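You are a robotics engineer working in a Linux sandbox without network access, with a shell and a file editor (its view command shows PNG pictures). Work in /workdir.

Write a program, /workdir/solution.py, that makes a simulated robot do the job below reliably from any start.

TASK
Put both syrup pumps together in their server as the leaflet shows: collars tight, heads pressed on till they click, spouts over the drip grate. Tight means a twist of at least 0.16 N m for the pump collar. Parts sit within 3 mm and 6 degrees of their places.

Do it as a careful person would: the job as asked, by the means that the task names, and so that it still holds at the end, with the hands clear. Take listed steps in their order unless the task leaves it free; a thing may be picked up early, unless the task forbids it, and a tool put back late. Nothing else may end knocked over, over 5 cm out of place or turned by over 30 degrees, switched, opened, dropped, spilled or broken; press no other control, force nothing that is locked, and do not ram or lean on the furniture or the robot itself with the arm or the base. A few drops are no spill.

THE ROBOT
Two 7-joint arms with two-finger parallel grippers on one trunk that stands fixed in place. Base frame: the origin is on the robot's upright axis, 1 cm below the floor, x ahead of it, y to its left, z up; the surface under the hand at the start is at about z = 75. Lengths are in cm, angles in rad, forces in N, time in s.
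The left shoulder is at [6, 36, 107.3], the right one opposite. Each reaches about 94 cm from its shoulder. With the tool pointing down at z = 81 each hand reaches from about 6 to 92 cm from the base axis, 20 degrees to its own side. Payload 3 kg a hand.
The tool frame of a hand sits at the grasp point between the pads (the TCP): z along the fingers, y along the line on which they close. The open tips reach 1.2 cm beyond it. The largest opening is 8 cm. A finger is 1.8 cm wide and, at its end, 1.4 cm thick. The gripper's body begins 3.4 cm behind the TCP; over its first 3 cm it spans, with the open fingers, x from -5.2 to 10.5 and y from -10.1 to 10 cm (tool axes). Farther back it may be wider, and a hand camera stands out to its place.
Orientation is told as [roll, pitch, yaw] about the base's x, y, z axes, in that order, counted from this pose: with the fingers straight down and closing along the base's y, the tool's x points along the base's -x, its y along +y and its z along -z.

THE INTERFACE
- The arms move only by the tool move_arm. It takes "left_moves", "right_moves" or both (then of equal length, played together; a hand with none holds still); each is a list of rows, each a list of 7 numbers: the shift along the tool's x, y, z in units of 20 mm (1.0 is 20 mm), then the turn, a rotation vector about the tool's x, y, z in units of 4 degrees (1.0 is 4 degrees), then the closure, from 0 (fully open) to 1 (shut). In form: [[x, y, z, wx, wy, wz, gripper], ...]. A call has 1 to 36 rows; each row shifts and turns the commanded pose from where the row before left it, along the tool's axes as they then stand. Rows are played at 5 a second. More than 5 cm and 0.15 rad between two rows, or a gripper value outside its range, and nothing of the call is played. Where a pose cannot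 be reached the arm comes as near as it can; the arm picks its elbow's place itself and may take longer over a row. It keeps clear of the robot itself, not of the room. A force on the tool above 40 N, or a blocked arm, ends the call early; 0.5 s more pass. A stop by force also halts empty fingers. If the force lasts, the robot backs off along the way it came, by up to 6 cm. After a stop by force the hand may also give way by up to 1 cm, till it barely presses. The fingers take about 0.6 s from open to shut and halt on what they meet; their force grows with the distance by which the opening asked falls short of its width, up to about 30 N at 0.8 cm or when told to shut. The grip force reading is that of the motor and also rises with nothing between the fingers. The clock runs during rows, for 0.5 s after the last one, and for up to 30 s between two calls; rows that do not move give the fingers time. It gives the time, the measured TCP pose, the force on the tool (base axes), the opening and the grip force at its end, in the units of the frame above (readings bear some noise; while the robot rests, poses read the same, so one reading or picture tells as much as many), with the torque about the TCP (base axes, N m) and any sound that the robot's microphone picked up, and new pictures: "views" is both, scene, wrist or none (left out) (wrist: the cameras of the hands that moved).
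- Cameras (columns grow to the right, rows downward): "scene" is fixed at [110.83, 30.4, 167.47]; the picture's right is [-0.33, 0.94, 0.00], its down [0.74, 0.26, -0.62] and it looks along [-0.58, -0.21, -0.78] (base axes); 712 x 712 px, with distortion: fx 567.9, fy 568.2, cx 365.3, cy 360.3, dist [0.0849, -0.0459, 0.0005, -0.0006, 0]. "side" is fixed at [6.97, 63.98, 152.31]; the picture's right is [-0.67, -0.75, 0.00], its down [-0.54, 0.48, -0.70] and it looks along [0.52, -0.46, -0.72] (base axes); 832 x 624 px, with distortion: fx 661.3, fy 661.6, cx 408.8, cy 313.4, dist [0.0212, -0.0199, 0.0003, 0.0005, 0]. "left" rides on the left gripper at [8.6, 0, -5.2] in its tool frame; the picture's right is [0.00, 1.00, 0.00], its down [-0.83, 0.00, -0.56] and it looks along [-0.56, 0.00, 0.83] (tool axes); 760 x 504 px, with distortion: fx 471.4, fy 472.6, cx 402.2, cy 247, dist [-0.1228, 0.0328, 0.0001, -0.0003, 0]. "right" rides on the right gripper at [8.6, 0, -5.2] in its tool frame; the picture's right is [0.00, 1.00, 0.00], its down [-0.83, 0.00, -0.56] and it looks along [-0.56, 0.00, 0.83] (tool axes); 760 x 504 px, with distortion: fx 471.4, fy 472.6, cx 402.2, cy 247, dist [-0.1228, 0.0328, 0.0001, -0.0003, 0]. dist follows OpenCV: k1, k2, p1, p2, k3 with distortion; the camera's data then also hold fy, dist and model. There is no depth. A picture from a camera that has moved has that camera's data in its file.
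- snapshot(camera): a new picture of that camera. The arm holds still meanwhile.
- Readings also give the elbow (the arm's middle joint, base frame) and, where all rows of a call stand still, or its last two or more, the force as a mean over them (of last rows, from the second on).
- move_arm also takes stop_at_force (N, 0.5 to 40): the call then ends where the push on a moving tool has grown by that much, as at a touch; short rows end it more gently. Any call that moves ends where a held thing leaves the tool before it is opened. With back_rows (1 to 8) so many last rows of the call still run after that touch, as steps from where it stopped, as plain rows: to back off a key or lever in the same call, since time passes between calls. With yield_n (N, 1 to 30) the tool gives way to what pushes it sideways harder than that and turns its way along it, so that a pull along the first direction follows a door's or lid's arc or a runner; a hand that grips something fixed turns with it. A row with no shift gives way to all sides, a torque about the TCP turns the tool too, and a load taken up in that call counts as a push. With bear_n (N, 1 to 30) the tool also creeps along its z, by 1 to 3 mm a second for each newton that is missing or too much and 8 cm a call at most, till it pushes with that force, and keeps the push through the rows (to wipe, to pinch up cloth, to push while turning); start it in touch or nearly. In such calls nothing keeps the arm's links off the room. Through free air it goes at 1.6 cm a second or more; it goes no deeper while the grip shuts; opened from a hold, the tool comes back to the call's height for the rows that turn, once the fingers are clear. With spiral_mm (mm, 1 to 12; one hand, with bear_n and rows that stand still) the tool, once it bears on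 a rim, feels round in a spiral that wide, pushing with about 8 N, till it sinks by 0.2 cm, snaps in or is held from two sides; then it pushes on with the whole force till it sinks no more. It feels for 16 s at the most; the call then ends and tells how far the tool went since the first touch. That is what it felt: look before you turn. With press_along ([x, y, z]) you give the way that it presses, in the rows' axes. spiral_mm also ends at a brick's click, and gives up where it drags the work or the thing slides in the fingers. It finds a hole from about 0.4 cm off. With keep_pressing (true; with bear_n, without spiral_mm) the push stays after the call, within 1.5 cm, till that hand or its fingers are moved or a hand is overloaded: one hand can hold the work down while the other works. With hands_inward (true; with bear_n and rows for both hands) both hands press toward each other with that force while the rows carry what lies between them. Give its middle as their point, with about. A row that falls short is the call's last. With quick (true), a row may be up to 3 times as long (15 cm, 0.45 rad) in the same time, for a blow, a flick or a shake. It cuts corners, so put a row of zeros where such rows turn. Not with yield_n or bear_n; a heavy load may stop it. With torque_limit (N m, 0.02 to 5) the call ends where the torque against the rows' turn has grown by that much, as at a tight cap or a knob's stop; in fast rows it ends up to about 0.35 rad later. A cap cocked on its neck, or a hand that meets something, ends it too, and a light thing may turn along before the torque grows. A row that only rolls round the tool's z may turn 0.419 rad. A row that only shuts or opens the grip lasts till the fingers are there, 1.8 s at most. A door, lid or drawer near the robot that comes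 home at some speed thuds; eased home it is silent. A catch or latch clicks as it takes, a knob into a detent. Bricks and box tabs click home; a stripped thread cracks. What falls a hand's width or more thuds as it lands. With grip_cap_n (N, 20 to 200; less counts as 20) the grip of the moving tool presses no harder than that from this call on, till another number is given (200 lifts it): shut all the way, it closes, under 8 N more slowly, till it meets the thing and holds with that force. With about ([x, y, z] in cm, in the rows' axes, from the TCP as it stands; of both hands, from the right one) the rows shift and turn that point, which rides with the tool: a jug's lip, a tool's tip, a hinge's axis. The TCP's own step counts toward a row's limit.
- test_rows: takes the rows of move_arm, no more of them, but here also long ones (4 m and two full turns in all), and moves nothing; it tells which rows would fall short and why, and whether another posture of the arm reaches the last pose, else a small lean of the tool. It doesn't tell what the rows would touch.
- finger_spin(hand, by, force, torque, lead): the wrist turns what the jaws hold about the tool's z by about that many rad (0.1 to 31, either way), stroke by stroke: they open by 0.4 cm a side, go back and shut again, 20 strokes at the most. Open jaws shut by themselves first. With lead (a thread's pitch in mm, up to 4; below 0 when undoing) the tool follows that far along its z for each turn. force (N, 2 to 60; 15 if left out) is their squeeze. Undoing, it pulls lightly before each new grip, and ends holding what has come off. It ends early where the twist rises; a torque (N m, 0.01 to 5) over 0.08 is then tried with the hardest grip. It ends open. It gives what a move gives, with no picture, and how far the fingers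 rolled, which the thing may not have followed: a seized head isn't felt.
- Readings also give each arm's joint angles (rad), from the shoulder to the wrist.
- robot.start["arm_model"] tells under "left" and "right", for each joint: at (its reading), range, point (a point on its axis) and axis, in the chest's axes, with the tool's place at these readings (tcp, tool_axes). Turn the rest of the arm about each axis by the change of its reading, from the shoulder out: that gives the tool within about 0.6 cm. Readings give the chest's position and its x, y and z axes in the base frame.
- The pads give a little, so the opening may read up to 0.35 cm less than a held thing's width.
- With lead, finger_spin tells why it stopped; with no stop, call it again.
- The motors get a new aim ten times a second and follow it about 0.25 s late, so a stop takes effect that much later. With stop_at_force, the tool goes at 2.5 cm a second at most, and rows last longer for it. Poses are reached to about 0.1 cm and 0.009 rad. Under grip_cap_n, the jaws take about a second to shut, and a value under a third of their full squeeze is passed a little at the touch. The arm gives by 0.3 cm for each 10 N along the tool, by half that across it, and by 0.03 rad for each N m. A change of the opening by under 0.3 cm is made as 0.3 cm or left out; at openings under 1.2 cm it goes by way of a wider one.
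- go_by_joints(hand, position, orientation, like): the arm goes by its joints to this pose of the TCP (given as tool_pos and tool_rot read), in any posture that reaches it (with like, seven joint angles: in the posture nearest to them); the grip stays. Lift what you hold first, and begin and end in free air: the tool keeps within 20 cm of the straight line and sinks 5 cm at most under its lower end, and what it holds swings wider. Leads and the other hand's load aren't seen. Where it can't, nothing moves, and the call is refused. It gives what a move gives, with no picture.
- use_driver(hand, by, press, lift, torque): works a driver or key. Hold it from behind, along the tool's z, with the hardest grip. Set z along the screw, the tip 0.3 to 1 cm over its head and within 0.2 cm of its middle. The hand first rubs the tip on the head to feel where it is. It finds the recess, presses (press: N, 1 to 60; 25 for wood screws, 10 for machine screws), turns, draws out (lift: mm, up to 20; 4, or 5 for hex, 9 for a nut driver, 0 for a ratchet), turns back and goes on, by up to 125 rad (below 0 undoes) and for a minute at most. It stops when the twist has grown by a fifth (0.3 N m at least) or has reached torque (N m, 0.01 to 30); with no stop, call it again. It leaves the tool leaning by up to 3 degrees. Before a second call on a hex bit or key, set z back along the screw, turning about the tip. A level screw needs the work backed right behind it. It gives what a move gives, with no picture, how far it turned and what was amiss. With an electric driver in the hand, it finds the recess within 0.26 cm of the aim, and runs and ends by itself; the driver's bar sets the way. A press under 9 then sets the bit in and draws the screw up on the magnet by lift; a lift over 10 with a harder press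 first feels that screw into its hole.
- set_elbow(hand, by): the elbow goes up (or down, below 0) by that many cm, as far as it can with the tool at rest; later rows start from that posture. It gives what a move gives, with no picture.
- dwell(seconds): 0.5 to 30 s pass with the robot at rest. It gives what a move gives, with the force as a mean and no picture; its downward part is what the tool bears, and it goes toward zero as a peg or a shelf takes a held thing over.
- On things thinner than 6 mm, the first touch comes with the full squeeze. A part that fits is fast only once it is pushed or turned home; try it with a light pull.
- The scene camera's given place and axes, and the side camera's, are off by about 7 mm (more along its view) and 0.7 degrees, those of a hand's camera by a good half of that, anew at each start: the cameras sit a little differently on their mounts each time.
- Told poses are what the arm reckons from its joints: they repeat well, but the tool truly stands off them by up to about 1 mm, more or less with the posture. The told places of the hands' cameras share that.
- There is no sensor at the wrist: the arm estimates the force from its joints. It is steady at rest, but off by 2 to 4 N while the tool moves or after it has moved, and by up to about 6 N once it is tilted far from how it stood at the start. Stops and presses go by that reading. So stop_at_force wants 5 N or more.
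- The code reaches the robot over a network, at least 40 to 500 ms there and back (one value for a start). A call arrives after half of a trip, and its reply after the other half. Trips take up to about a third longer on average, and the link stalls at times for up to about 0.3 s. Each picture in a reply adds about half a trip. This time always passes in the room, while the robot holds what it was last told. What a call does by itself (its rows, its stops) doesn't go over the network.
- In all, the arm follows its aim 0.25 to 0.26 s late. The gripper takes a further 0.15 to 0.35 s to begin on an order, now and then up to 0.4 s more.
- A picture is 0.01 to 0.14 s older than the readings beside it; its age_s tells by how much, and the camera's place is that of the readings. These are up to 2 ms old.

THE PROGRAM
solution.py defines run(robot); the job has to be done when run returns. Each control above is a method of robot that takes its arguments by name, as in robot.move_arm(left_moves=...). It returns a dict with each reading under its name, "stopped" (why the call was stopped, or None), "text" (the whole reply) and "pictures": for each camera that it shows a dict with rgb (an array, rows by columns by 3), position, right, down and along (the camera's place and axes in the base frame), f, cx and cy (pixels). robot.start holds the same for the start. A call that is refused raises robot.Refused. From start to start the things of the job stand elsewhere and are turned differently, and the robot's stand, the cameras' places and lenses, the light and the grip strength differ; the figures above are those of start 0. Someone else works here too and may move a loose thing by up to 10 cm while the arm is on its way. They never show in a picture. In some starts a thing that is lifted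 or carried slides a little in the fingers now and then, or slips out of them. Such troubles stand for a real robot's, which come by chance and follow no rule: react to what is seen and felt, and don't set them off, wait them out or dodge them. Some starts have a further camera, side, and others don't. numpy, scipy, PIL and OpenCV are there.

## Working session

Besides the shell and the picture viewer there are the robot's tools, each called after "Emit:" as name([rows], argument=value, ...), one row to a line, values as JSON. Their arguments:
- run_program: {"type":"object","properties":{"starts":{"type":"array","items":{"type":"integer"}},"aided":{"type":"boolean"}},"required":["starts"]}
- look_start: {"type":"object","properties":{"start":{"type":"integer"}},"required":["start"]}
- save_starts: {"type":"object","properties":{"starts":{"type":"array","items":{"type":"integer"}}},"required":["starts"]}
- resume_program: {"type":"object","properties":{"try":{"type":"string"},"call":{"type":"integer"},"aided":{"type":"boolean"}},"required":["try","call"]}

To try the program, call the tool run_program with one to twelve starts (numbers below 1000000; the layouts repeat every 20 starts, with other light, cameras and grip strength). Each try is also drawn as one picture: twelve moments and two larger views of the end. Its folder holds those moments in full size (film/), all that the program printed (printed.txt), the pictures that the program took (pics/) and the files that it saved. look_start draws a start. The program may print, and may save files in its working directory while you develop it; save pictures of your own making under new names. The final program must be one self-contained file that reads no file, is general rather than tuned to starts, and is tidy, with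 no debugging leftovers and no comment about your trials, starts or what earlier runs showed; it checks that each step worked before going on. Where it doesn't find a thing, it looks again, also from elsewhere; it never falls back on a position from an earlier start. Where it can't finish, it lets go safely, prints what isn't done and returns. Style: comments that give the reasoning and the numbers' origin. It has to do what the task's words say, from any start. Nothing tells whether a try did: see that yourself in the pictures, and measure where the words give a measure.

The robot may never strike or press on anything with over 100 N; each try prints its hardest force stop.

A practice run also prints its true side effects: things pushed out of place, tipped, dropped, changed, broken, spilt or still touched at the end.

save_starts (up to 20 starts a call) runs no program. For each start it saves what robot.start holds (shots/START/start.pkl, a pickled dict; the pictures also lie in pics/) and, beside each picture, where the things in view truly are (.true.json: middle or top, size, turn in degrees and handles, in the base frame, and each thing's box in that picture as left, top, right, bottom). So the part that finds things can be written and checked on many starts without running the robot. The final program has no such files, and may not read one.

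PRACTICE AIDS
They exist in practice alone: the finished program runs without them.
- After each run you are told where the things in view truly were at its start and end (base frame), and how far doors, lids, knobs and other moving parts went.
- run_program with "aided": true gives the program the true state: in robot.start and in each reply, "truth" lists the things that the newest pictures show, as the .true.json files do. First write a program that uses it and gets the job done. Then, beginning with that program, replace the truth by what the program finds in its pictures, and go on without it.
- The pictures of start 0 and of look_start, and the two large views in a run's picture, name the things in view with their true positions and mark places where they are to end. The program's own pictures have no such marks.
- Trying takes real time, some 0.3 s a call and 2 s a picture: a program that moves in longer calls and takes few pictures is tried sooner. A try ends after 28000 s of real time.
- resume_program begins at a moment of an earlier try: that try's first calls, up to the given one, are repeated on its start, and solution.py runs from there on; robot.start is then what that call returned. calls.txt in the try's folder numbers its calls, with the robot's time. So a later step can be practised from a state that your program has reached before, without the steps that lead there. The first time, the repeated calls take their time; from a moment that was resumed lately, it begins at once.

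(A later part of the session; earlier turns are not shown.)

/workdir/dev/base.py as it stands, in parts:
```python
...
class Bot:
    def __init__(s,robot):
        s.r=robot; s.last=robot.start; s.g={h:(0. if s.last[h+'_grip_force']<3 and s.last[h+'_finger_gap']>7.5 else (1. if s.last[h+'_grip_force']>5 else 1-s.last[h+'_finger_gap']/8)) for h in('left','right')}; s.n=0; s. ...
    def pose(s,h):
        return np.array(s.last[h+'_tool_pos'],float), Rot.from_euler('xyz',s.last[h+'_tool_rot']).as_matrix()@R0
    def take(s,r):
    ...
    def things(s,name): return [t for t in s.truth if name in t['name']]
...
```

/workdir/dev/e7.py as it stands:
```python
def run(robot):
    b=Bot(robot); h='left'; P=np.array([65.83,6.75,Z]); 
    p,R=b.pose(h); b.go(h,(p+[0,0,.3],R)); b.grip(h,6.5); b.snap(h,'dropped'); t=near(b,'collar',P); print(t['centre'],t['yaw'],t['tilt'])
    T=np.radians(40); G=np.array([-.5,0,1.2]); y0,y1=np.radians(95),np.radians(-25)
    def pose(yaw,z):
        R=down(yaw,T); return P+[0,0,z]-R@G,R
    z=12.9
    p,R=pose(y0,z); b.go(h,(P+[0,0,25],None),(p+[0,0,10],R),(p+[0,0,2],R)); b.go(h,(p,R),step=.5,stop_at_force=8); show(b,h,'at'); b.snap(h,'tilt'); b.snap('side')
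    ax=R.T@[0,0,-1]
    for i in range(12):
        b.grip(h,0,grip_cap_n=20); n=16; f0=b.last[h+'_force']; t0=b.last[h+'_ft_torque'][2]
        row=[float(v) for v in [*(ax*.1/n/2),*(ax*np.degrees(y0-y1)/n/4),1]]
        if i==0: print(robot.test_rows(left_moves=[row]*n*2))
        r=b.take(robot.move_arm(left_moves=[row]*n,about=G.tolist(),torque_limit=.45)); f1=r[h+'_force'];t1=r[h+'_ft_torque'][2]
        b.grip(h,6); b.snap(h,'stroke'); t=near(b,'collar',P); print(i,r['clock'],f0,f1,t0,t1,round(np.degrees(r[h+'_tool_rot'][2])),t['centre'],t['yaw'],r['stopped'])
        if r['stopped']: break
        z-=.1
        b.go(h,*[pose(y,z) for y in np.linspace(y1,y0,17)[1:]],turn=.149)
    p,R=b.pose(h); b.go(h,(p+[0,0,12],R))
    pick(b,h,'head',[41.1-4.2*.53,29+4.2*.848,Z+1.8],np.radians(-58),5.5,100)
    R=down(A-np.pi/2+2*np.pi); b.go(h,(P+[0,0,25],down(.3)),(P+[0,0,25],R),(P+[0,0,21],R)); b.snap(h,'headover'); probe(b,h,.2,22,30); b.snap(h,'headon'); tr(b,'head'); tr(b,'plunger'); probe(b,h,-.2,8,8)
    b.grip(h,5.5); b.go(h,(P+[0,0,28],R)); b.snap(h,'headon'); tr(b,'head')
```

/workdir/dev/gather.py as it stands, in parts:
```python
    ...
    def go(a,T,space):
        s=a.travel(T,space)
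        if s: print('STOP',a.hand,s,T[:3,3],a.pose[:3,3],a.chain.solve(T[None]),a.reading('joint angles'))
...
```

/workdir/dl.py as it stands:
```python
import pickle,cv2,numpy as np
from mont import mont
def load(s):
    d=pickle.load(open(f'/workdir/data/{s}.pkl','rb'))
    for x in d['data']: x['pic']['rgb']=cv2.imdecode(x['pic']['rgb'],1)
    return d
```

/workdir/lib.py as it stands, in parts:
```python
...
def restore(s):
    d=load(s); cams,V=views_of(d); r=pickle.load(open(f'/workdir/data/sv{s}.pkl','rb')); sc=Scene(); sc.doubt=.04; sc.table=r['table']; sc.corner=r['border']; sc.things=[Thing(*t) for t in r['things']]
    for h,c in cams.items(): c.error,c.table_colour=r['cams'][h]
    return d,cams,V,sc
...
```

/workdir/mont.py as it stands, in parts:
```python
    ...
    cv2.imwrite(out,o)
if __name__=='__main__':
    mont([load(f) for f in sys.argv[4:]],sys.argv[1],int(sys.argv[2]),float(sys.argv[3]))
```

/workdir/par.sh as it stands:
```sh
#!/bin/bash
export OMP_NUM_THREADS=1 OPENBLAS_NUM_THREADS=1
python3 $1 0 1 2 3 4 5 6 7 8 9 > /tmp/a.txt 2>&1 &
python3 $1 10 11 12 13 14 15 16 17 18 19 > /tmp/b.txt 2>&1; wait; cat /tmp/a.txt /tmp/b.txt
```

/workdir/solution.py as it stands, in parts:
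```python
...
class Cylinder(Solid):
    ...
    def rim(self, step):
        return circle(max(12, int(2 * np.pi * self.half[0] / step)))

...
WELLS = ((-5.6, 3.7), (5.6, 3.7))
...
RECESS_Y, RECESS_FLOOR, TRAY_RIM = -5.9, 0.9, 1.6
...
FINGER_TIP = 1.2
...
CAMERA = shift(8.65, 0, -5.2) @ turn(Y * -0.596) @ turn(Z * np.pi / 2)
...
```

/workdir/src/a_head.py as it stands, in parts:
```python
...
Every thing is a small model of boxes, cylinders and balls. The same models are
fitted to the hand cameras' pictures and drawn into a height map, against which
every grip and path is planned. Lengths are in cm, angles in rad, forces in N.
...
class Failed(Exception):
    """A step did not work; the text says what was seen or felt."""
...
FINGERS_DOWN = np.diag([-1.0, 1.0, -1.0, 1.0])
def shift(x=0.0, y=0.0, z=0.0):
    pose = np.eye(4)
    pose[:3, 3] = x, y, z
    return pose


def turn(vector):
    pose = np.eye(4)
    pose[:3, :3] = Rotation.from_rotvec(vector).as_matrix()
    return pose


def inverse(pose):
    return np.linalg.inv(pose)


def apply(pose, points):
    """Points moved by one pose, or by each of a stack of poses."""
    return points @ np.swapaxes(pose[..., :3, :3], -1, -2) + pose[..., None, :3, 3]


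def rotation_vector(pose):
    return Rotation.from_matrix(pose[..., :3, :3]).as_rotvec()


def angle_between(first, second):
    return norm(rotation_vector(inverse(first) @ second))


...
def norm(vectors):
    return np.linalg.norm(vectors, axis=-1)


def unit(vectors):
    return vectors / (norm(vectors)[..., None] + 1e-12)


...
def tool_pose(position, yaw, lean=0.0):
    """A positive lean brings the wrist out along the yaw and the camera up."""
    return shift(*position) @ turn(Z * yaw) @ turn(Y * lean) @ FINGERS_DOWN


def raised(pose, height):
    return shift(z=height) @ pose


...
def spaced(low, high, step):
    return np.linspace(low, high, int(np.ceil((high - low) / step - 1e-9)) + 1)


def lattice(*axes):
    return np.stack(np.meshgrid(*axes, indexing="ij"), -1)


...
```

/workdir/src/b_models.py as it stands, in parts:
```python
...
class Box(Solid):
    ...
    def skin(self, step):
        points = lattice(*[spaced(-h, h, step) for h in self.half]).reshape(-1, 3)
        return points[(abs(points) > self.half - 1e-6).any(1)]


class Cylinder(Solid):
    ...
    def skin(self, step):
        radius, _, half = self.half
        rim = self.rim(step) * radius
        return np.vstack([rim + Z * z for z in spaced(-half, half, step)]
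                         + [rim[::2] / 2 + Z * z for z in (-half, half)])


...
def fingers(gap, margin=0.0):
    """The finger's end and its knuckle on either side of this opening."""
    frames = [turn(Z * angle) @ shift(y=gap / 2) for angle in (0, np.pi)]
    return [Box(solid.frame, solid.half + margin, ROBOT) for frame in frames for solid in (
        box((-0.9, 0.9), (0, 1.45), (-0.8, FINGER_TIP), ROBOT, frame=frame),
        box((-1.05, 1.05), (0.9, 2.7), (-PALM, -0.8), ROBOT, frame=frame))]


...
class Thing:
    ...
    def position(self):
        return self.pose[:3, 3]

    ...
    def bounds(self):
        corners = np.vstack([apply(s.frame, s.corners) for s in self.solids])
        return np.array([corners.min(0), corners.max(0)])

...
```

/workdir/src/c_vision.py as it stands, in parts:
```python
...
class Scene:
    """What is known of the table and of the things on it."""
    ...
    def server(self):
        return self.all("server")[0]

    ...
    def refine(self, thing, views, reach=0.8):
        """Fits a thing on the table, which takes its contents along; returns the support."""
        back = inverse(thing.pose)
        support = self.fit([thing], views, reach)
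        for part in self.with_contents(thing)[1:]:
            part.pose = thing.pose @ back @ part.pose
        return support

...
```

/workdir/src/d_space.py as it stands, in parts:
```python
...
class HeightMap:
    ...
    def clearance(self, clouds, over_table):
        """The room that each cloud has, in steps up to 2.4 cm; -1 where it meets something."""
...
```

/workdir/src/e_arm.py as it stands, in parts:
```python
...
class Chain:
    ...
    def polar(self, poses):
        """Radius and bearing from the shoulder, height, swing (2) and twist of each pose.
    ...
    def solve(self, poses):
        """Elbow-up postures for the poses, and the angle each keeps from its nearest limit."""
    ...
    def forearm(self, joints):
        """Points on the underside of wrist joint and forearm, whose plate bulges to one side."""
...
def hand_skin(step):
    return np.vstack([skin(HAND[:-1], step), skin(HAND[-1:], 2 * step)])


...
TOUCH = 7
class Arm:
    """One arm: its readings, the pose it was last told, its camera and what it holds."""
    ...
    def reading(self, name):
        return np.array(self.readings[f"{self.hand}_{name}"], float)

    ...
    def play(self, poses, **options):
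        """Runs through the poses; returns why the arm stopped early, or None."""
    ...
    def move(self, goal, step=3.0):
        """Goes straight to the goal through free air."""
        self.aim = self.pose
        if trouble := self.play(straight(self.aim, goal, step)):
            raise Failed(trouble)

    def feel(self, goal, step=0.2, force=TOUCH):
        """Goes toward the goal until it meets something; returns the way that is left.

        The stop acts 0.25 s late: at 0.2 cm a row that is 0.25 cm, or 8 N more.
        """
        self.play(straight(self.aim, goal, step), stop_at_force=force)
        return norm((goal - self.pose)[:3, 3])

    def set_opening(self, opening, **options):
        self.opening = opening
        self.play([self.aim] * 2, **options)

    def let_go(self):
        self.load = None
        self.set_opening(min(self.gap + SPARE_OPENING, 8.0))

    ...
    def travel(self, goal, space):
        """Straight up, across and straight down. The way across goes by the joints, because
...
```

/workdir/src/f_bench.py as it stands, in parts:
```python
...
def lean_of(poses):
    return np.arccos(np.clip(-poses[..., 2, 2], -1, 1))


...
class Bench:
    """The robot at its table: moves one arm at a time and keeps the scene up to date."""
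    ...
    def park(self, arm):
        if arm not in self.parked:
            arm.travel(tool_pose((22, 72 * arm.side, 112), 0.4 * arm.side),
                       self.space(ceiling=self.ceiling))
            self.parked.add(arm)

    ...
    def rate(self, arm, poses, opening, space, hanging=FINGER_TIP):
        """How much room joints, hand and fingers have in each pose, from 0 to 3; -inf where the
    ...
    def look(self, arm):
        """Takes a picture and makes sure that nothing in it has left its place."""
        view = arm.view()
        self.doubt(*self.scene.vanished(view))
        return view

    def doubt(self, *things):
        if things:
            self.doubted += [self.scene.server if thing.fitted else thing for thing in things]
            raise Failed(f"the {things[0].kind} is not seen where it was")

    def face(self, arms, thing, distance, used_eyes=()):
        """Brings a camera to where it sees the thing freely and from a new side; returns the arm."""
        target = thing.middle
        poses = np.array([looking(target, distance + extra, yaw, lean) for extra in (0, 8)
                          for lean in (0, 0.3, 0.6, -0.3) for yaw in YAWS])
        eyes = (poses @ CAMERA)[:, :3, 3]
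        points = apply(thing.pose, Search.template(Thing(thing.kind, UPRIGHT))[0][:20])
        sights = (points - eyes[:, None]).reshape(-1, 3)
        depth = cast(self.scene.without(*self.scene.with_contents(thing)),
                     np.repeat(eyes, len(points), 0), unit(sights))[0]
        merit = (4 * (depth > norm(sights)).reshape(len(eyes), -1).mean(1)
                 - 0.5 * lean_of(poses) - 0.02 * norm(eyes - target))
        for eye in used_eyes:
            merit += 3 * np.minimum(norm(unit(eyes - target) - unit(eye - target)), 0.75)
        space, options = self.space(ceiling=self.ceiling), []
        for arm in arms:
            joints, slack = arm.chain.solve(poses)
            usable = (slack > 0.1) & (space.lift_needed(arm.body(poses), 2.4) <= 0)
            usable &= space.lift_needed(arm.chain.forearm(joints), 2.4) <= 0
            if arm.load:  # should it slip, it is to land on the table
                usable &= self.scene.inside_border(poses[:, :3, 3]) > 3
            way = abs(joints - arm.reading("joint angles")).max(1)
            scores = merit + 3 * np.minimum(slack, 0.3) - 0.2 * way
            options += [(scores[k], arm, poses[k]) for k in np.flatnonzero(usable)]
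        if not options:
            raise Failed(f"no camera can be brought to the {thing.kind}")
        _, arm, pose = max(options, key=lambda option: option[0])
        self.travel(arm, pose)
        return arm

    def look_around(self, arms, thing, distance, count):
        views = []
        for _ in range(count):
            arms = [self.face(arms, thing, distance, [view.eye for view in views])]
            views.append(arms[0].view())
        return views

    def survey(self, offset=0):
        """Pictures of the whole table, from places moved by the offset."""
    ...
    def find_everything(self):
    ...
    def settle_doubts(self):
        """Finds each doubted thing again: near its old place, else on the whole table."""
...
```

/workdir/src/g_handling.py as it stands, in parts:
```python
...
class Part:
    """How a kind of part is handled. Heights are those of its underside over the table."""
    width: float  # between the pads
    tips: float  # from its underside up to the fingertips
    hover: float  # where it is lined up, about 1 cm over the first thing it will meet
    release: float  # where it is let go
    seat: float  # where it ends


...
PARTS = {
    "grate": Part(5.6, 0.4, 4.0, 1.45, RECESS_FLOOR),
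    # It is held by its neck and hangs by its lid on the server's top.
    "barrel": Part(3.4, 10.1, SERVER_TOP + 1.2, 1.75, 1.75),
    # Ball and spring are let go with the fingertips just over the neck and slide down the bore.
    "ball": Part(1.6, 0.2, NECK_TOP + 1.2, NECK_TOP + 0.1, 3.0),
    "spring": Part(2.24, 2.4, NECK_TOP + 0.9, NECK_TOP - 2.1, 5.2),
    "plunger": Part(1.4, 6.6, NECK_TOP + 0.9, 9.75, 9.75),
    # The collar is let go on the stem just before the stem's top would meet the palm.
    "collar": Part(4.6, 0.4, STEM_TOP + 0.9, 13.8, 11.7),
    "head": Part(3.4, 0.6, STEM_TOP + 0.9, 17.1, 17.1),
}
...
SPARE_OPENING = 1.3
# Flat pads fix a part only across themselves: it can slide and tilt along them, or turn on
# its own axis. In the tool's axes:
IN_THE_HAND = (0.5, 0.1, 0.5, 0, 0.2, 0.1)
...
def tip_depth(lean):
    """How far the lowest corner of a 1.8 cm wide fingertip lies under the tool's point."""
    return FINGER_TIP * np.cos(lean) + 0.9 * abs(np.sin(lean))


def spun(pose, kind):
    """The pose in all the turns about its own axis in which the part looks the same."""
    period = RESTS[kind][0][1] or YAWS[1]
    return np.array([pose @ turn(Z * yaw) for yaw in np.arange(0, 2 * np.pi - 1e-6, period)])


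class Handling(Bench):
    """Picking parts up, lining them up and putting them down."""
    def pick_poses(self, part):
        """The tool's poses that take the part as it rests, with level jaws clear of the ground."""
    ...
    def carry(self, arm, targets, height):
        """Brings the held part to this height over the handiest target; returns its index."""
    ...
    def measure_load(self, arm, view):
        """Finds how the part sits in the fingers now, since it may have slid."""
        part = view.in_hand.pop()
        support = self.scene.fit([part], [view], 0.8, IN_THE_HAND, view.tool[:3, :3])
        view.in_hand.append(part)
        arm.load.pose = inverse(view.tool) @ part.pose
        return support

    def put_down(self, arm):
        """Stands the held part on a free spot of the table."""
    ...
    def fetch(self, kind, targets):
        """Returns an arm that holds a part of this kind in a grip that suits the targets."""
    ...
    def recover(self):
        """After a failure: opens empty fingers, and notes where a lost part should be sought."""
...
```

```bash
cd /workdir && python3 - <<'E'
p='/workdir/src/g_handling.py'; s=open(p).read()
s=s.replace('''    seat: float  # where it ends
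''','''    short: float  # how far short of that it may stop and still be safe to let go
    seat: float  # where it ends
''')
for a,b in (('4.0, 1.45, RECESS','4.0, 1.45, 0.9, RECESS'),('1.75, 1.75)','1.75, 0.35, 1.75)'),('0.1, 3.0)','0.1, 1.0, 3.0)'),('2.1, 5.2)','2.1, 1.2, 5.2)'),('9.75, 9.75)','9.75, 2.8, 9.75)'),('13.8, 11.7)','13.8, 2.0, 11.7)'),('17.1, 17.1)','17.1, 0.8, 17.1)')):
    assert a in s; s=s.replace(a,b)
s=s.replace('''its own axis. In the tool's axes:''','''its own axis. Here y is the line on which the jaws close, and z the part's axis.''')
s=s.replace('''        support = self.scene.fit([part], [view], 0.8, IN_THE_HAND, view.tool[:3, :3])
''','''        across, axis = view.tool[:3, 1], part.pose[:3, 2]
        support = self.scene.fit([part], [view], 0.8, IN_THE_HAND,
                                 np.c_[np.cross(across, axis), across, axis])
''')
open(p,'w').write(s)
E
cat > src/h_job.py <<'E'
# -------------------------------------------------------------------- the job

TRAY = (0, RECESS_Y)
# Push fits take up to 25 N.
FIRM = 28
# With the hand straight over a collar the stem would meet the palm. At this lean, and with the
# pump's axis through this point of the fingertips, it passes 0.5 cm in front of the palm.
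COLLAR_LEAN, COLLAR_GRIP = 0.7, (-0.5, 0, FINGER_TIP)
# The collar's thread, and a height at which the pads cover it from its first turn to its last.
PITCH, THREAD_TURNS, COLLAR_GRIP_HEIGHT = 0.3, 3, 12.4
STROKE_STEP = 0.13


class Job(Handling):
    """The steps of the leaflet. Each can be begun again after a failure."""

    def fitted(self, place, *kinds):
        return [part for part in self.scene.all(*kinds or PARTS) if part.fitted == place]

    def frame(self, place):
        """The frame on the table under a place in the server. A barrel has 1.5 mm of play in its
        well, so once it is in, it gives the pump's axis."""
        frame = self.scene.server.pose @ shift(*place)
        for barrel in self.fitted(place, "barrel"):
            frame[:2, 3] = barrel.position[:2]
        return frame

    def targets(self, kind, place):
        """The poses in which the part may be let go."""
        pose = raised(self.frame(place), PARTS[kind].release)
        if kind != "grate":
            return spun(pose, kind)
        # No finger fits between grate and server, so the grate is laid in with one end still
        # out over the tray's rim, sloping by the rim's 0.7 cm over the 13 cm that are inside.
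        return np.vstack([spun(pose @ shift(7.2 * end) @ turn(Y * -0.054 * end), kind)
                          for end in (-1, 1)])

    def measure_server(self, views, place):
        if self.scene.refine(self.scene.server, views) < SEEN:
            self.doubt(self.scene.server)
        for barrel in self.fitted(place, "barrel"):
            self.scene.fit([barrel], views, 0.4)
            for part in self.fitted(place):
                part.pose[:2, 3] = barrel.position[:2]

    def line_up(self, arm, place):
        """Brings the held part over its place; returns the tool's pose for letting it go.

        Part and place are measured in the same picture, so the camera's errors drop out.
        """
        kind = arm.load.kind
        height = PARTS[kind].hover - PARTS[kind].release
        index = self.carry(arm, self.targets(kind, place), height + 1.5)
        for _ in range(4):
            view = self.look(arm)
            self.measure_server([view], place)
            # Under the hand a ball shows no outline, but it has 4 mm of room in the bore.
            if kind != "ball":
                self.measure_load(arm, view)
            target = self.targets(kind, place)[index]
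            off = inverse(raised(target, height)) @ view.tool @ arm.load.pose
            goal = target @ inverse(arm.load.pose)
            arm.move(raised(goal, height), 0.5)
            if norm(off[:3, 3]) < 0.3 and norm(rotation_vector(off)) < 0.04:
                return goal
        raise Failed(f"the {kind} can't be lined up")

    def insert(self, kind, place):
        """Fetches a part, lowers it into its place and lets go."""
        arm = self.fetch(kind, self.targets(kind, place))
        goal = self.line_up(arm, place)
        if kind == "barrel":  # only its last centimetre is a close fit
            arm.feel(raised(goal, 1.5), 0.5)
        if arm.feel(goal) > 0.3 and kind not in ("grate", "ball"):
            arm.play([arm.aim] * 5, bear_n=FIRM if kind in ("plunger", "head") else TOUCH,
                     spiral_mm=4, press_along=(-arm.aim[2, :3]).tolist())
            arm.aim = arm.pose
        if arm.pose[2, 3] - goal[2, 3] > PARTS[kind].short:
            raise Failed(f"the {kind} did not go in")
        seats = spun(raised(self.frame(place), PARTS[kind].seat), kind)
        pose = arm.pose @ arm.load.pose
        if kind != "grate":
            pose = seats[angle_between(pose, seats).argmin()]
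        self.scene.things.append(Thing(kind, pose, fitted=place))
        arm.let_go()

    def best_pose(self, paths, opening, space):
        """The arm and the path, of those given as stacks of poses, that have the most room."""
        scores = np.array([
            (self.rate(arm, paths.reshape(-1, 4, 4), opening, space).reshape(paths.shape[:2])
             - lean_of(paths) - 0.1 * angle_between(arm.aim, paths[:, 0])[:, None]).min(1)
            - 0.5 * (arm in self.parked) for arm in self.arms])
        if np.isinf(scores.max()):
            raise Failed("no hand can get there")
        arm, index = np.unravel_index(scores.argmax(), scores.shape)
        return self.arms[arm], paths[index]

    def press(self, part, force):
        """Presses on the part's top with shut fingers; returns how high it is over its seat."""
        top = self.frame(part.fitted)[:3, 3] + Z * (PARTS[part.kind].seat + part.bounds[1, 2])
        arm, (pose,) = self.best_pose(
            np.array([[tool_pose(top + Z * tip_depth(lean), yaw, lean)]
                      for lean in (0, 0.6, -0.6) for yaw in YAWS]), 0, self.space(part))
        self.travel(arm, raised(pose, 5))
        arm.set_opening(0)
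        self.measure_server([self.look(arm)], part.fitted)
        pose[:2, 3] = self.frame(part.fitted)[:2, 3]
        arm.move(raised(pose, 4))
        arm.feel(raised(pose, -1.5), force=force)
        height = arm.pose[2, 3] - pose[2, 3]
        arm.move(raised(arm.pose, 3))
        return height

    def inspect(self, part, distance, freedom):
        """Measures a fitted part from two sides; returns its pose in the frame of its seat."""
        views = self.look_around(self.arms, part, distance, 2)
        self.measure_server(views, part.fitted)
        if self.scene.fit([part], views, 1.0, freedom, self.scene.server.pose[:3, :3]) < SEEN:
            part.fitted = None
            self.doubt(part)
        return inverse(raised(self.frame(part.fitted), PARTS[part.kind].seat)) @ part.pose

    def nudge(self, grate, point, way):
        """Pushes the grate's side at this point by this way, both in the tray's frame."""
        frame, paths = self.frame(TRAY), []
        for yaw, lean in itertools.product(YAWS[::6], (0, 0.4, -0.4, 0.8)):
            # The fingertips stay 0.3 cm over the tray's rim.
            pose = tool_pose((*point, TRAY_RIM + 0.3 + tip_depth(lean)), yaw, lean)
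            tips = apply(pose, skin(fingers(0)[::2], 0.2))
            ahead = ((tips[tips[:, 2] < 2.7, :2] - point) @ unit(way)).max()
            paths.append([frame @ shift(*unit(way) * (along - ahead)) @ pose
                          for along in spaced(-1.5, norm(way), 2)])
        arm, path = self.best_pose(np.array(paths), 0, self.space(grate))
        self.travel(arm, raised(path[0], 5))
        arm.set_opening(0)
        self.look(arm)
        if arm.feel(path[0], 0.5) > 0.5:
            raise Failed("the hand met something on its way to the grate")
        arm.feel(path[-1])
        arm.move(shift(*unit(path[0][:3, 3] - path[-1][:3, 3])) @ arm.pose)

    def finish_grate(self, grate):
        """Pushes the grate along the tray, and across it if need be, until it lies flat."""
        for _ in range(5):
            off = self.inspect(grate, 28, (0.5, 0.5, 0.3, 0.05, 0.05, 0.1))
            if apply(off, lattice((-10, 10), (-2.8, 2.8), [0]).reshape(-1, 3))[:, 2].max() < 0.35:
                return
            ends = apply(off, np.outer((-8, 8), X))
            x, y = off[0, 3], ends[:, 1].min()
            if abs(x) > max(-y, 0.2):
                self.nudge(grate, (x + 10 * np.sign(x), 0), np.array([-x - 0.1 * np.sign(x), 0]))
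            else:
                self.nudge(grate, (ends[ends[:, 1].argmin(), 0], y - 2.8), np.array([0, 0.1 - y]))
        raise Failed("the grate does not lie flat in its tray")

    def finish_barrel(self, barrel):
        if abs(self.inspect(barrel, 28, (0.3, 0.3, 0.3, 0, 0, 0.05))[2, 3]) > 0.35:
            raise Failed("the barrel does not sit in its well")

    def finish_ball(self, part):
        pass

    finish_spring = finish_ball

    def finish_plunger(self, part):
        """Only a pump with all its parts in order ends at the right height."""
        height = self.press(part, FIRM)
        if abs(height) > 0.4:
            raise Failed(f"the {part.kind} ends {height:+.1f} cm from its seat")

    finish_head = finish_plunger

    def collar_pose(self, place, yaw, sunk=0.0):
        point = self.frame(place)[:3, 3] + Z * (COLLAR_GRIP_HEIGHT - sunk)
        return tool_pose(point, yaw, COLLAR_LEAN) @ inverse(shift(*COLLAR_GRIP))

    def plan_stroke(self, place, opening):
        """The arm, and its longest clockwise run of yaws round the pump."""
        space, runs = self.space(*self.fitted(place)), []
        poses = np.array([self.collar_pose(place, yaw) for yaw in np.arange(0, 6.2, STROKE_STEP)])
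        for arm in self.arms:
            scores = self.rate(arm, poses, opening, space)
            by_twist = sorted(zip(arm.chain.polar(poses)[:, 5], scores), reverse=True)
            for least in (2.6, 2.0, 0):
                for free, run in itertools.groupby(by_twist, lambda entry: entry[1] >= least):
                    yaws = np.array(list(run))[:, 0]
                    if free and len(yaws) > 3:
                        runs.append((min(len(yaws), 17) + 4 * least, arm, yaws))
        if not runs:
            raise Failed("no hand has room to turn the collar")
        _, arm, yaws = max(runs, key=lambda run: run[0] - (run[1] in self.parked))
        spare = max(len(yaws) - 17, 0) // 2
        return arm, yaws[spare:len(yaws) - spare]

    def finish_collar(self, collar):
        place, opening = collar.fitted, PARTS["collar"].width + SPARE_OPENING
        self.inspect(collar, 22, (0, 0, 0.5, 0, 0, 0))
        arm, yaws = self.plan_stroke(place, opening)
        turned, posture = 0.0, np.full(7, np.inf)
        while turned < 2 * np.pi * (THREAD_TURNS + 2):
            if abs(arm.reading("joint angles") - posture).max() > 0.4:
                self.travel(arm, raised(self.collar_pose(place, yaws[0]), 8))
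                arm.set_opening(opening)
                self.measure_server([self.look(arm)], place)
                arm.move(raised(self.collar_pose(place, yaws[0]), 7))
                if arm.feel(self.collar_pose(place, yaws[0]), 0.5) > 0.5:
                    raise Failed("the hand met something on its way to the collar")
                posture = arm.reading("joint angles")
            arm.move(self.collar_pose(place, yaws[0]))
            arm.set_opening(0, grip_cap_n=20)
            begin = arm.pose
            stopped = arm.play([self.collar_pose(place, yaw, (yaws[0] - yaw) / (2 * np.pi) * PITCH)
                                for yaw in yaws[1:]], torque_limit=0.45)
            angle = angle_between(begin, arm.pose)
            turned += angle
            if stopped:
                about = shift(*self.frame(place)[:3, 3])
                arm.play([about @ turn(Z * -0.05) @ inverse(about) @ arm.aim] * 3)
            twist = arm.reading("ft_torque")[2]
            arm.let_go()
            twist -= arm.reading("ft_torque")[2]
            print("   stroke", round(angle, 2), round(turned / 6.28, 2), round(twist, 2), (stopped or "")[:60])
            if twist > 0.3:
                break
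            arm.aim = arm.pose
            arm.play([self.collar_pose(place, yaw)
                      for yaw in spaced(yaws[0] - angle, yaws[0], STROKE_STEP)])
        if abs(self.inspect(collar, 22, (0, 0, 0.5, 0, 0, 0))[2, 3]) > 0.25 or twist < 0.3:
            raise Failed("the collar is not tight on its seat")

    def complete(self, kind, place):
        """Fits one part and checks it, beginning again where something goes wrong."""
        for _ in range(7):
            try:
                self.settle_doubts()
                if not self.fitted(place, kind):
                    self.insert(kind, place)
                return getattr(self, f"finish_{kind}")(*self.fitted(place, kind))
            except Failed as failure:
                print(f"{kind}: {failure}")
                self.recover()
        raise Failed(f"the {kind} could not be fitted")


def run(robot):
    job = Job(robot)
    steps = [("grate", TRAY)] + [(kind, well) for kind in list(PARTS)[1:] for well in WELLS]
    try:
        job.find_everything()
        while steps:
            job.complete(*steps[0])
            steps.pop(0)
        print("Both pumps are put together.")
    except Failed as failure:
        print(f"Stopped: {failure}. Not done: {', '.join(kind for kind, _ in steps)}.")
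    for arm in job.arms:
        if arm.load:
            job.put_down(arm)
    for arm in job.arms:
        job.park(arm)
E
cat > t10.py <<'E'
# dry planning on the 20 layouts with an ideal robot
from lib import *
import lib,sys,time
class Fake:
    class Refused(Exception): pass
    def __init__(s,d): s.start=d['start']; s.d=d; s.n=0
    def snapshot(s,camera): return {'pictures':{camera:[x['pic'] for x in s.d['data'] if x['hand']==camera][0]}}
    move_arm=go_by_joints=None
def command(self,control,aim,**k):
    self.robot.n+=1; R=self.readings; h=self.hand; self.aim=aim
    R[h+'_tool_pos']=aim[:3,3]; R[h+'_tool_rot']=Rotation.from_matrix((aim@FINGERS_DOWN)[:3,:3]).as_euler('xyz')
    R[h+'_finger_gap']=self.opening or getattr(self,'w',0); q,sl=self.chain.solve(aim[None]); R[h+'_joint angles']=q[0]; R[h+'_ft_torque']=[0,0,.5*(self.opening==0)]
    if sl[0]<0: print('   UNREACHABLE',aim[:3,3])
Arm.command=command; Arm.holds=lambda s,k:True
class V0:
    def __init__(s,a): s.tool=a.pose; s.eye=(a.pose@CAMERA)[:3,3]
Arm.view=lambda s:V0(s); Scene.vanished=lambda s,v:[]; Scene.fit=lambda *a,**k:1; Handling.measure_load=lambda *a:1
p0=Handling.pick; LOG=[]
def pick(s,part,arm,pose): arm.w=PARTS[part.kind].width; LOG.append(f'{part.kind[:3]}{arm.hand[0].upper()}{lean_of(pose):.1f}'); p0(s,part,arm,pose)
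Handling.pick=pick
n0=Job.nudge
def nudge(s,g,*a): n0(s,g,*a); g.pose=raised(s.frame(TRAY),RECESS_FLOOR)
Job.nudge=nudge
r0=Job.press; Job.press=lambda s,*a:r0(s,*a)*0
s0=Job.plan_stroke
def ps(s,*a): r=s0(s,*a); LOG.append(f'[{r[0].hand[0]}{len(r[1])}]'); return r
Job.plan_stroke=ps
def dry(s,change=None):
    d,cams,V,sc=restore(s); t0=time.time(); LOG.clear()
    if change: change(sc)
    def fe(self): self.survey(); self.scene=sc
    Bench.find_everything=fe; r=Fake(d); run(r); print(s,' '.join(LOG),r.n,'calls',round(time.time()-t0),'s',flush=True)
if __name__=='__main__':
    for s in map(int,sys.argv[1:]): dry(s)
E
timeout 500 python3 t10.py 0 2>&1 | tail -20 | cut -c1-250
```

```text
   stroke 1.3 0.21 0.5 
   stroke 1.69 0.27 0.5 
Both pumps are put together.
0 graR0.2 barL0.0 barL0.0 balR0.0 balR0.0 sprL0.0 sprL0.0 pluR0.0 pluR0.0 colR0.2 [l11] colL0.2 [l14] heaR0.0 heaL0.2 309 calls 16 s
```

```bash
cd /workdir && ./par.sh t10.py | grep -v -e stroke -e Both | uniq | cut -c1-200
```

```text
0 graR0.2 barL0.0 barL0.0 balR0.0 balR0.0 sprL0.0 sprL0.0 pluR0.0 pluR0.0 colR0.2 [l11] colL0.2 [l14] heaR0.0 heaL0.2 309 calls 17 s
head: a head had to be moved first
1 graL0.2 barL0.0 barL0.2 balL0.0 balL0.2 sprL0.0 sprL0.0 pluR0.0 pluR0.0 colR0.2 [l18] colL0.2 [l14] heaL0.0 heaL0.8 heaR0.0 316 calls 17 s
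grate: no hand can get at the grate
Stopped: the grate could not be fitted. Not done: grate, barrel, barrel, ball, ball, spring, spring, plunger, plunger, collar, collar, head, head.
2  21 calls 8 s
3 graR0.4 barL0.0 barL0.2 balR0.0 balR0.2 sprR0.0 sprR0.0 pluR0.0 pluR0.2 colR0.2 [l9] colL0.2 [r12] heaR0.0 heaR0.2 304 calls 16 s
4 graL0.4 barL0.0 barL0.0 balL0.0 balL0.0 sprL0.0 sprR0.4 pluL0.0 pluR0.0 colL0.2 [l16] colL0.2 [l17] heaL0.2 heaL0.2 315 calls 15 s
plunger: no hand can get at the plunger
Stopped: the plunger could not be fitted. Not done: plunger, collar, collar, head, head.
5 graR0.4 barL0.0 barL0.0 balL0.0 balL0.0 sprR0.0 sprR0.2 pluR0.2 168 calls 12 s
grate: a barrel had to be moved first
6 barL0.0 graL0.2 barL0.0 barL0.0 balL0.0 balR0.4 sprR0.0 sprL0.0 pluL0.0 pluL0.2 colL0.2 [l15] colL0.2 [l17] heaR0.0 heaL0.2 325 calls 18 s
7 graR0.4 barL0.0 barL0.0 balR0.2 balR0.2 sprL0.0 sprR0.4 pluR0.0 pluL0.0 colL0.2 [l14] colR0.2 [l16] heaR0.0 heaR0.2 306 calls 15 s
8 graR0.2 barL0.0 barL0.0 balR0.2 balR0.0 sprR0.0 sprR0.0 pluL0.0 pluR0.2 colR0.2 [r17] colR0.2 [r15] heaR0.0 heaL0.2 321 calls 16 s
grate: no hand can get there
Stopped: the grate could not be fitted. Not done: grate, barrel, barrel, ball, ball, spring, spring, plunger, plunger, collar, collar, head, head.
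9 graL0.4 52 calls 5 s
grate: no hand can get there
Stopped: the grate could not be fitted. Not done: grate, barrel, barrel, ball, ball, spring, spring, plunger, plunger, collar, collar, head, head.
10 graR0.2 51 calls 5 s
grate: no hand can get there
Stopped: the grate could not be fitted. Not done: grate, barrel, barrel, ball, ball, spring, spring, plunger, plunger, collar, collar, head, head.
11 graL0.4 52 calls 5 s
12 graL0.4 barL0.0 barL0.0 balL0.0 balL0.0 sprL0.0 sprR0.0 pluR0.0 pluR0.0 colL0.2 [l16] colL0.2 [l17] heaR0.0 heaL0.2 316 calls 16 s
grate: no hand can get there
Stopped: the grate could not be fitted. Not done: grate, barrel, barrel, ball, ball, spring, spring, plunger, plunger, collar, collar, head, head.
13 graR0.2 52 calls 4 s
14 graR0.2 barL0.0 barL0.0 balL0.0 balR0.0 sprR0.0 sprL0.0 pluR0.0 pluR0.0 colL0.2 [l13] colL0.2 [l16] heaR0.0 heaL0.2 308 calls 15 s
grate: no hand can get there
Stopped: the grate could not be fitted. Not done: grate, barrel, barrel, ball, ball, spring, spring, plunger, plunger, collar, collar, head, head.
15 graR0.4 49 calls 5 s
16 graR0.2 barL0.0 barL0.0 balL0.0 balR0.0 sprR0.2 sprR0.2 pluL0.0 pluR0.2 colR0.2 [l13] colR0.4 [l13] heaR0.0 heaL0.0 308 calls 16 s
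plunger: no hand can get at the plunger
Stopped: the plunger could not be fitted. Not done: plunger, collar, collar, head, head.
17 graL0.4 barL0.0 barL0.0 balL0.0 balR0.8 sprL0.0 sprR0.4 pluR0.0 181 calls 13 s
18 graR0.2 barL0.0 barL0.0 balL0.2 balR0.2 sprL0.0 sprL0.0 pluR0.0 pluR0.0 colR0.2 [r11] colL0.2 [l16] heaL0.0 heaL0.2 303 calls 15 s
   UNREACHABLE [30.41 40.18 81.11]
head: seen from close by, the grip on the head has too little room
   UNREACHABLE [30.41 40.18 81.11]
head: seen from close by, the grip on the head has too little room
   UNREACHABLE [30.41 40.18 81.11]
head: seen from close by, the grip on the head has too little room
   UNREACHABLE [30.41 40.18 81.11]
head: seen from close by, the grip on the head has too little room
   UNREACHABLE [30.41 40.18 81.11]
head: seen from close by, the grip on the head has too little room
   UNREACHABLE [30.41 40.18 81.11]
head: seen from close by, the grip on the head has too little room
   UNREACHABLE [30.41 40.18 81.11]
head: seen from close by, the grip on the head has too little room
Stopped: the head could not be fitted. Not done: head.
19 graR0.4 barL0.0 barL0.0 balL0.0 balL0.2 sprL0.0 sprR0.0 pluL0.0 pluL0.2 colL0.2 [l18] colL0.2 [r15] heaL0.4 heaL0.2 heaL0.2 heaL0.2 heaL0.2 heaL0.2 heaL0.2 heaL0.2 323 calls 17 s
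```

```bash
cd /workdir && cat > t11.py <<'E'
from t10 import *
def why(job,poses,opening,space,hang):
    for arm in job.arms:
        above=poses.copy(); above[:,2,3]=job.ceiling+hang+5; q,sl=arm.chain.solve(poses)
        print(arm.hand,'lean',lean_of(poses),'\n  slack',sl,'\n  above',arm.chain.solve(above)[1],'\n  hand',space.clearance(apply(poses,hand_skin(.9)),.6),'\n  fore',space.clearance(arm.chain.forearm(q),.6),'\n  tips',space.clearance(apply(poses,skin(fingers(opening),.45)),.1))
        if len(q)<4: print(q)
for s in (5,17):
    d,cams,V,sc=restore(s); job=Job(Fake(d)); job.scene=sc
    p=[t for t in sc.all('plunger') if t.pose[2,2]<.5][0]; print(p.position,p.pose[:3,2]); why(job,job.pick_poses(p),2.7,job.space(p),7.8)
print(job.arms[0].chain.range.T)
E
python3 t11.py | cut -c1-200
```

```text
[ 48.49 -39.33  75.78] [ 0.23 -0.97 -0.08]
left lean [0.86 0.86 0.51] 
  slack [-1. -1. -1.] 
  above [-1. -1. -1.] 
  hand [-1. -1. -1.] 
  fore [-1.  -1.   2.4] 
  tips [2.4 2.4 2.4]
[[ 1.02  2.07  0.   -0.1  -0.4   2.71 -3.63]
 [ 1.02  2.07  0.   -0.1  -0.4   2.71 -0.48]
 [ 1.12  1.87  0.    0.07 -0.11  2.25 -3.41]]
right lean [0.86 0.86 0.51] 
  slack [0.86 0.97 0.71] 
  above [0.92 0.92 0.76] 
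  hand [-1. -1. -1.] 
  fore [2.4 2.4 2.4] 
  tips [2.4 2.4 2.4]
[[-0.46  0.65  0.    2.07  0.68  1.16 -2.79]
 [-0.46  0.65  0.    2.07  0.68  1.16  0.35]
 [-0.34  0.51  0.    2.27  0.62  0.76 -2.7 ]]
[ 41.71 -16.6   75.  ] [ 0.13  0.99 -0.08]
left lean [0.85 0.85 0.5 ] 
  slack [0.63 0.63 0.31] 
  above [0.6  0.6  0.51] 
  hand [-1. -1. -1.] 
  fore [2.4 2.4 2.4] 
  tips [-1. -1. -1.]
[[ 0.78  0.66  0.    2.1   1.85  0.68 -2.65]
 [ 0.78  0.66  0.    2.1   1.85  0.68  0.5 ]
 [ 0.9   0.65  0.    2.08  1.43  0.36 -2.16]]
right lean [0.85 0.85 0.5 ] 
  slack [-0.78  1.01 -0.73] 
  above [-0.61  1.05 -0.54] 
  hand [-1. -1. -1.] 
  fore [2.4 2.4 2.4] 
  tips [-1. -1. -1.]
[[ 0.81  0.72  0.    1.95 -0.48  1.26  2.86]
 [ 0.81  0.72  0.    1.95 -0.48  1.26 -0.28]
 [ 0.72  0.55  0.    2.2  -0.44  0.83  2.8 ]]
[[-2.86 -1.73 -2.86  0.1  -2.86 -0.58 -3.65]
 [ 2.86  1.73  2.86  3.04  2.86  3.12  2.08]]
```

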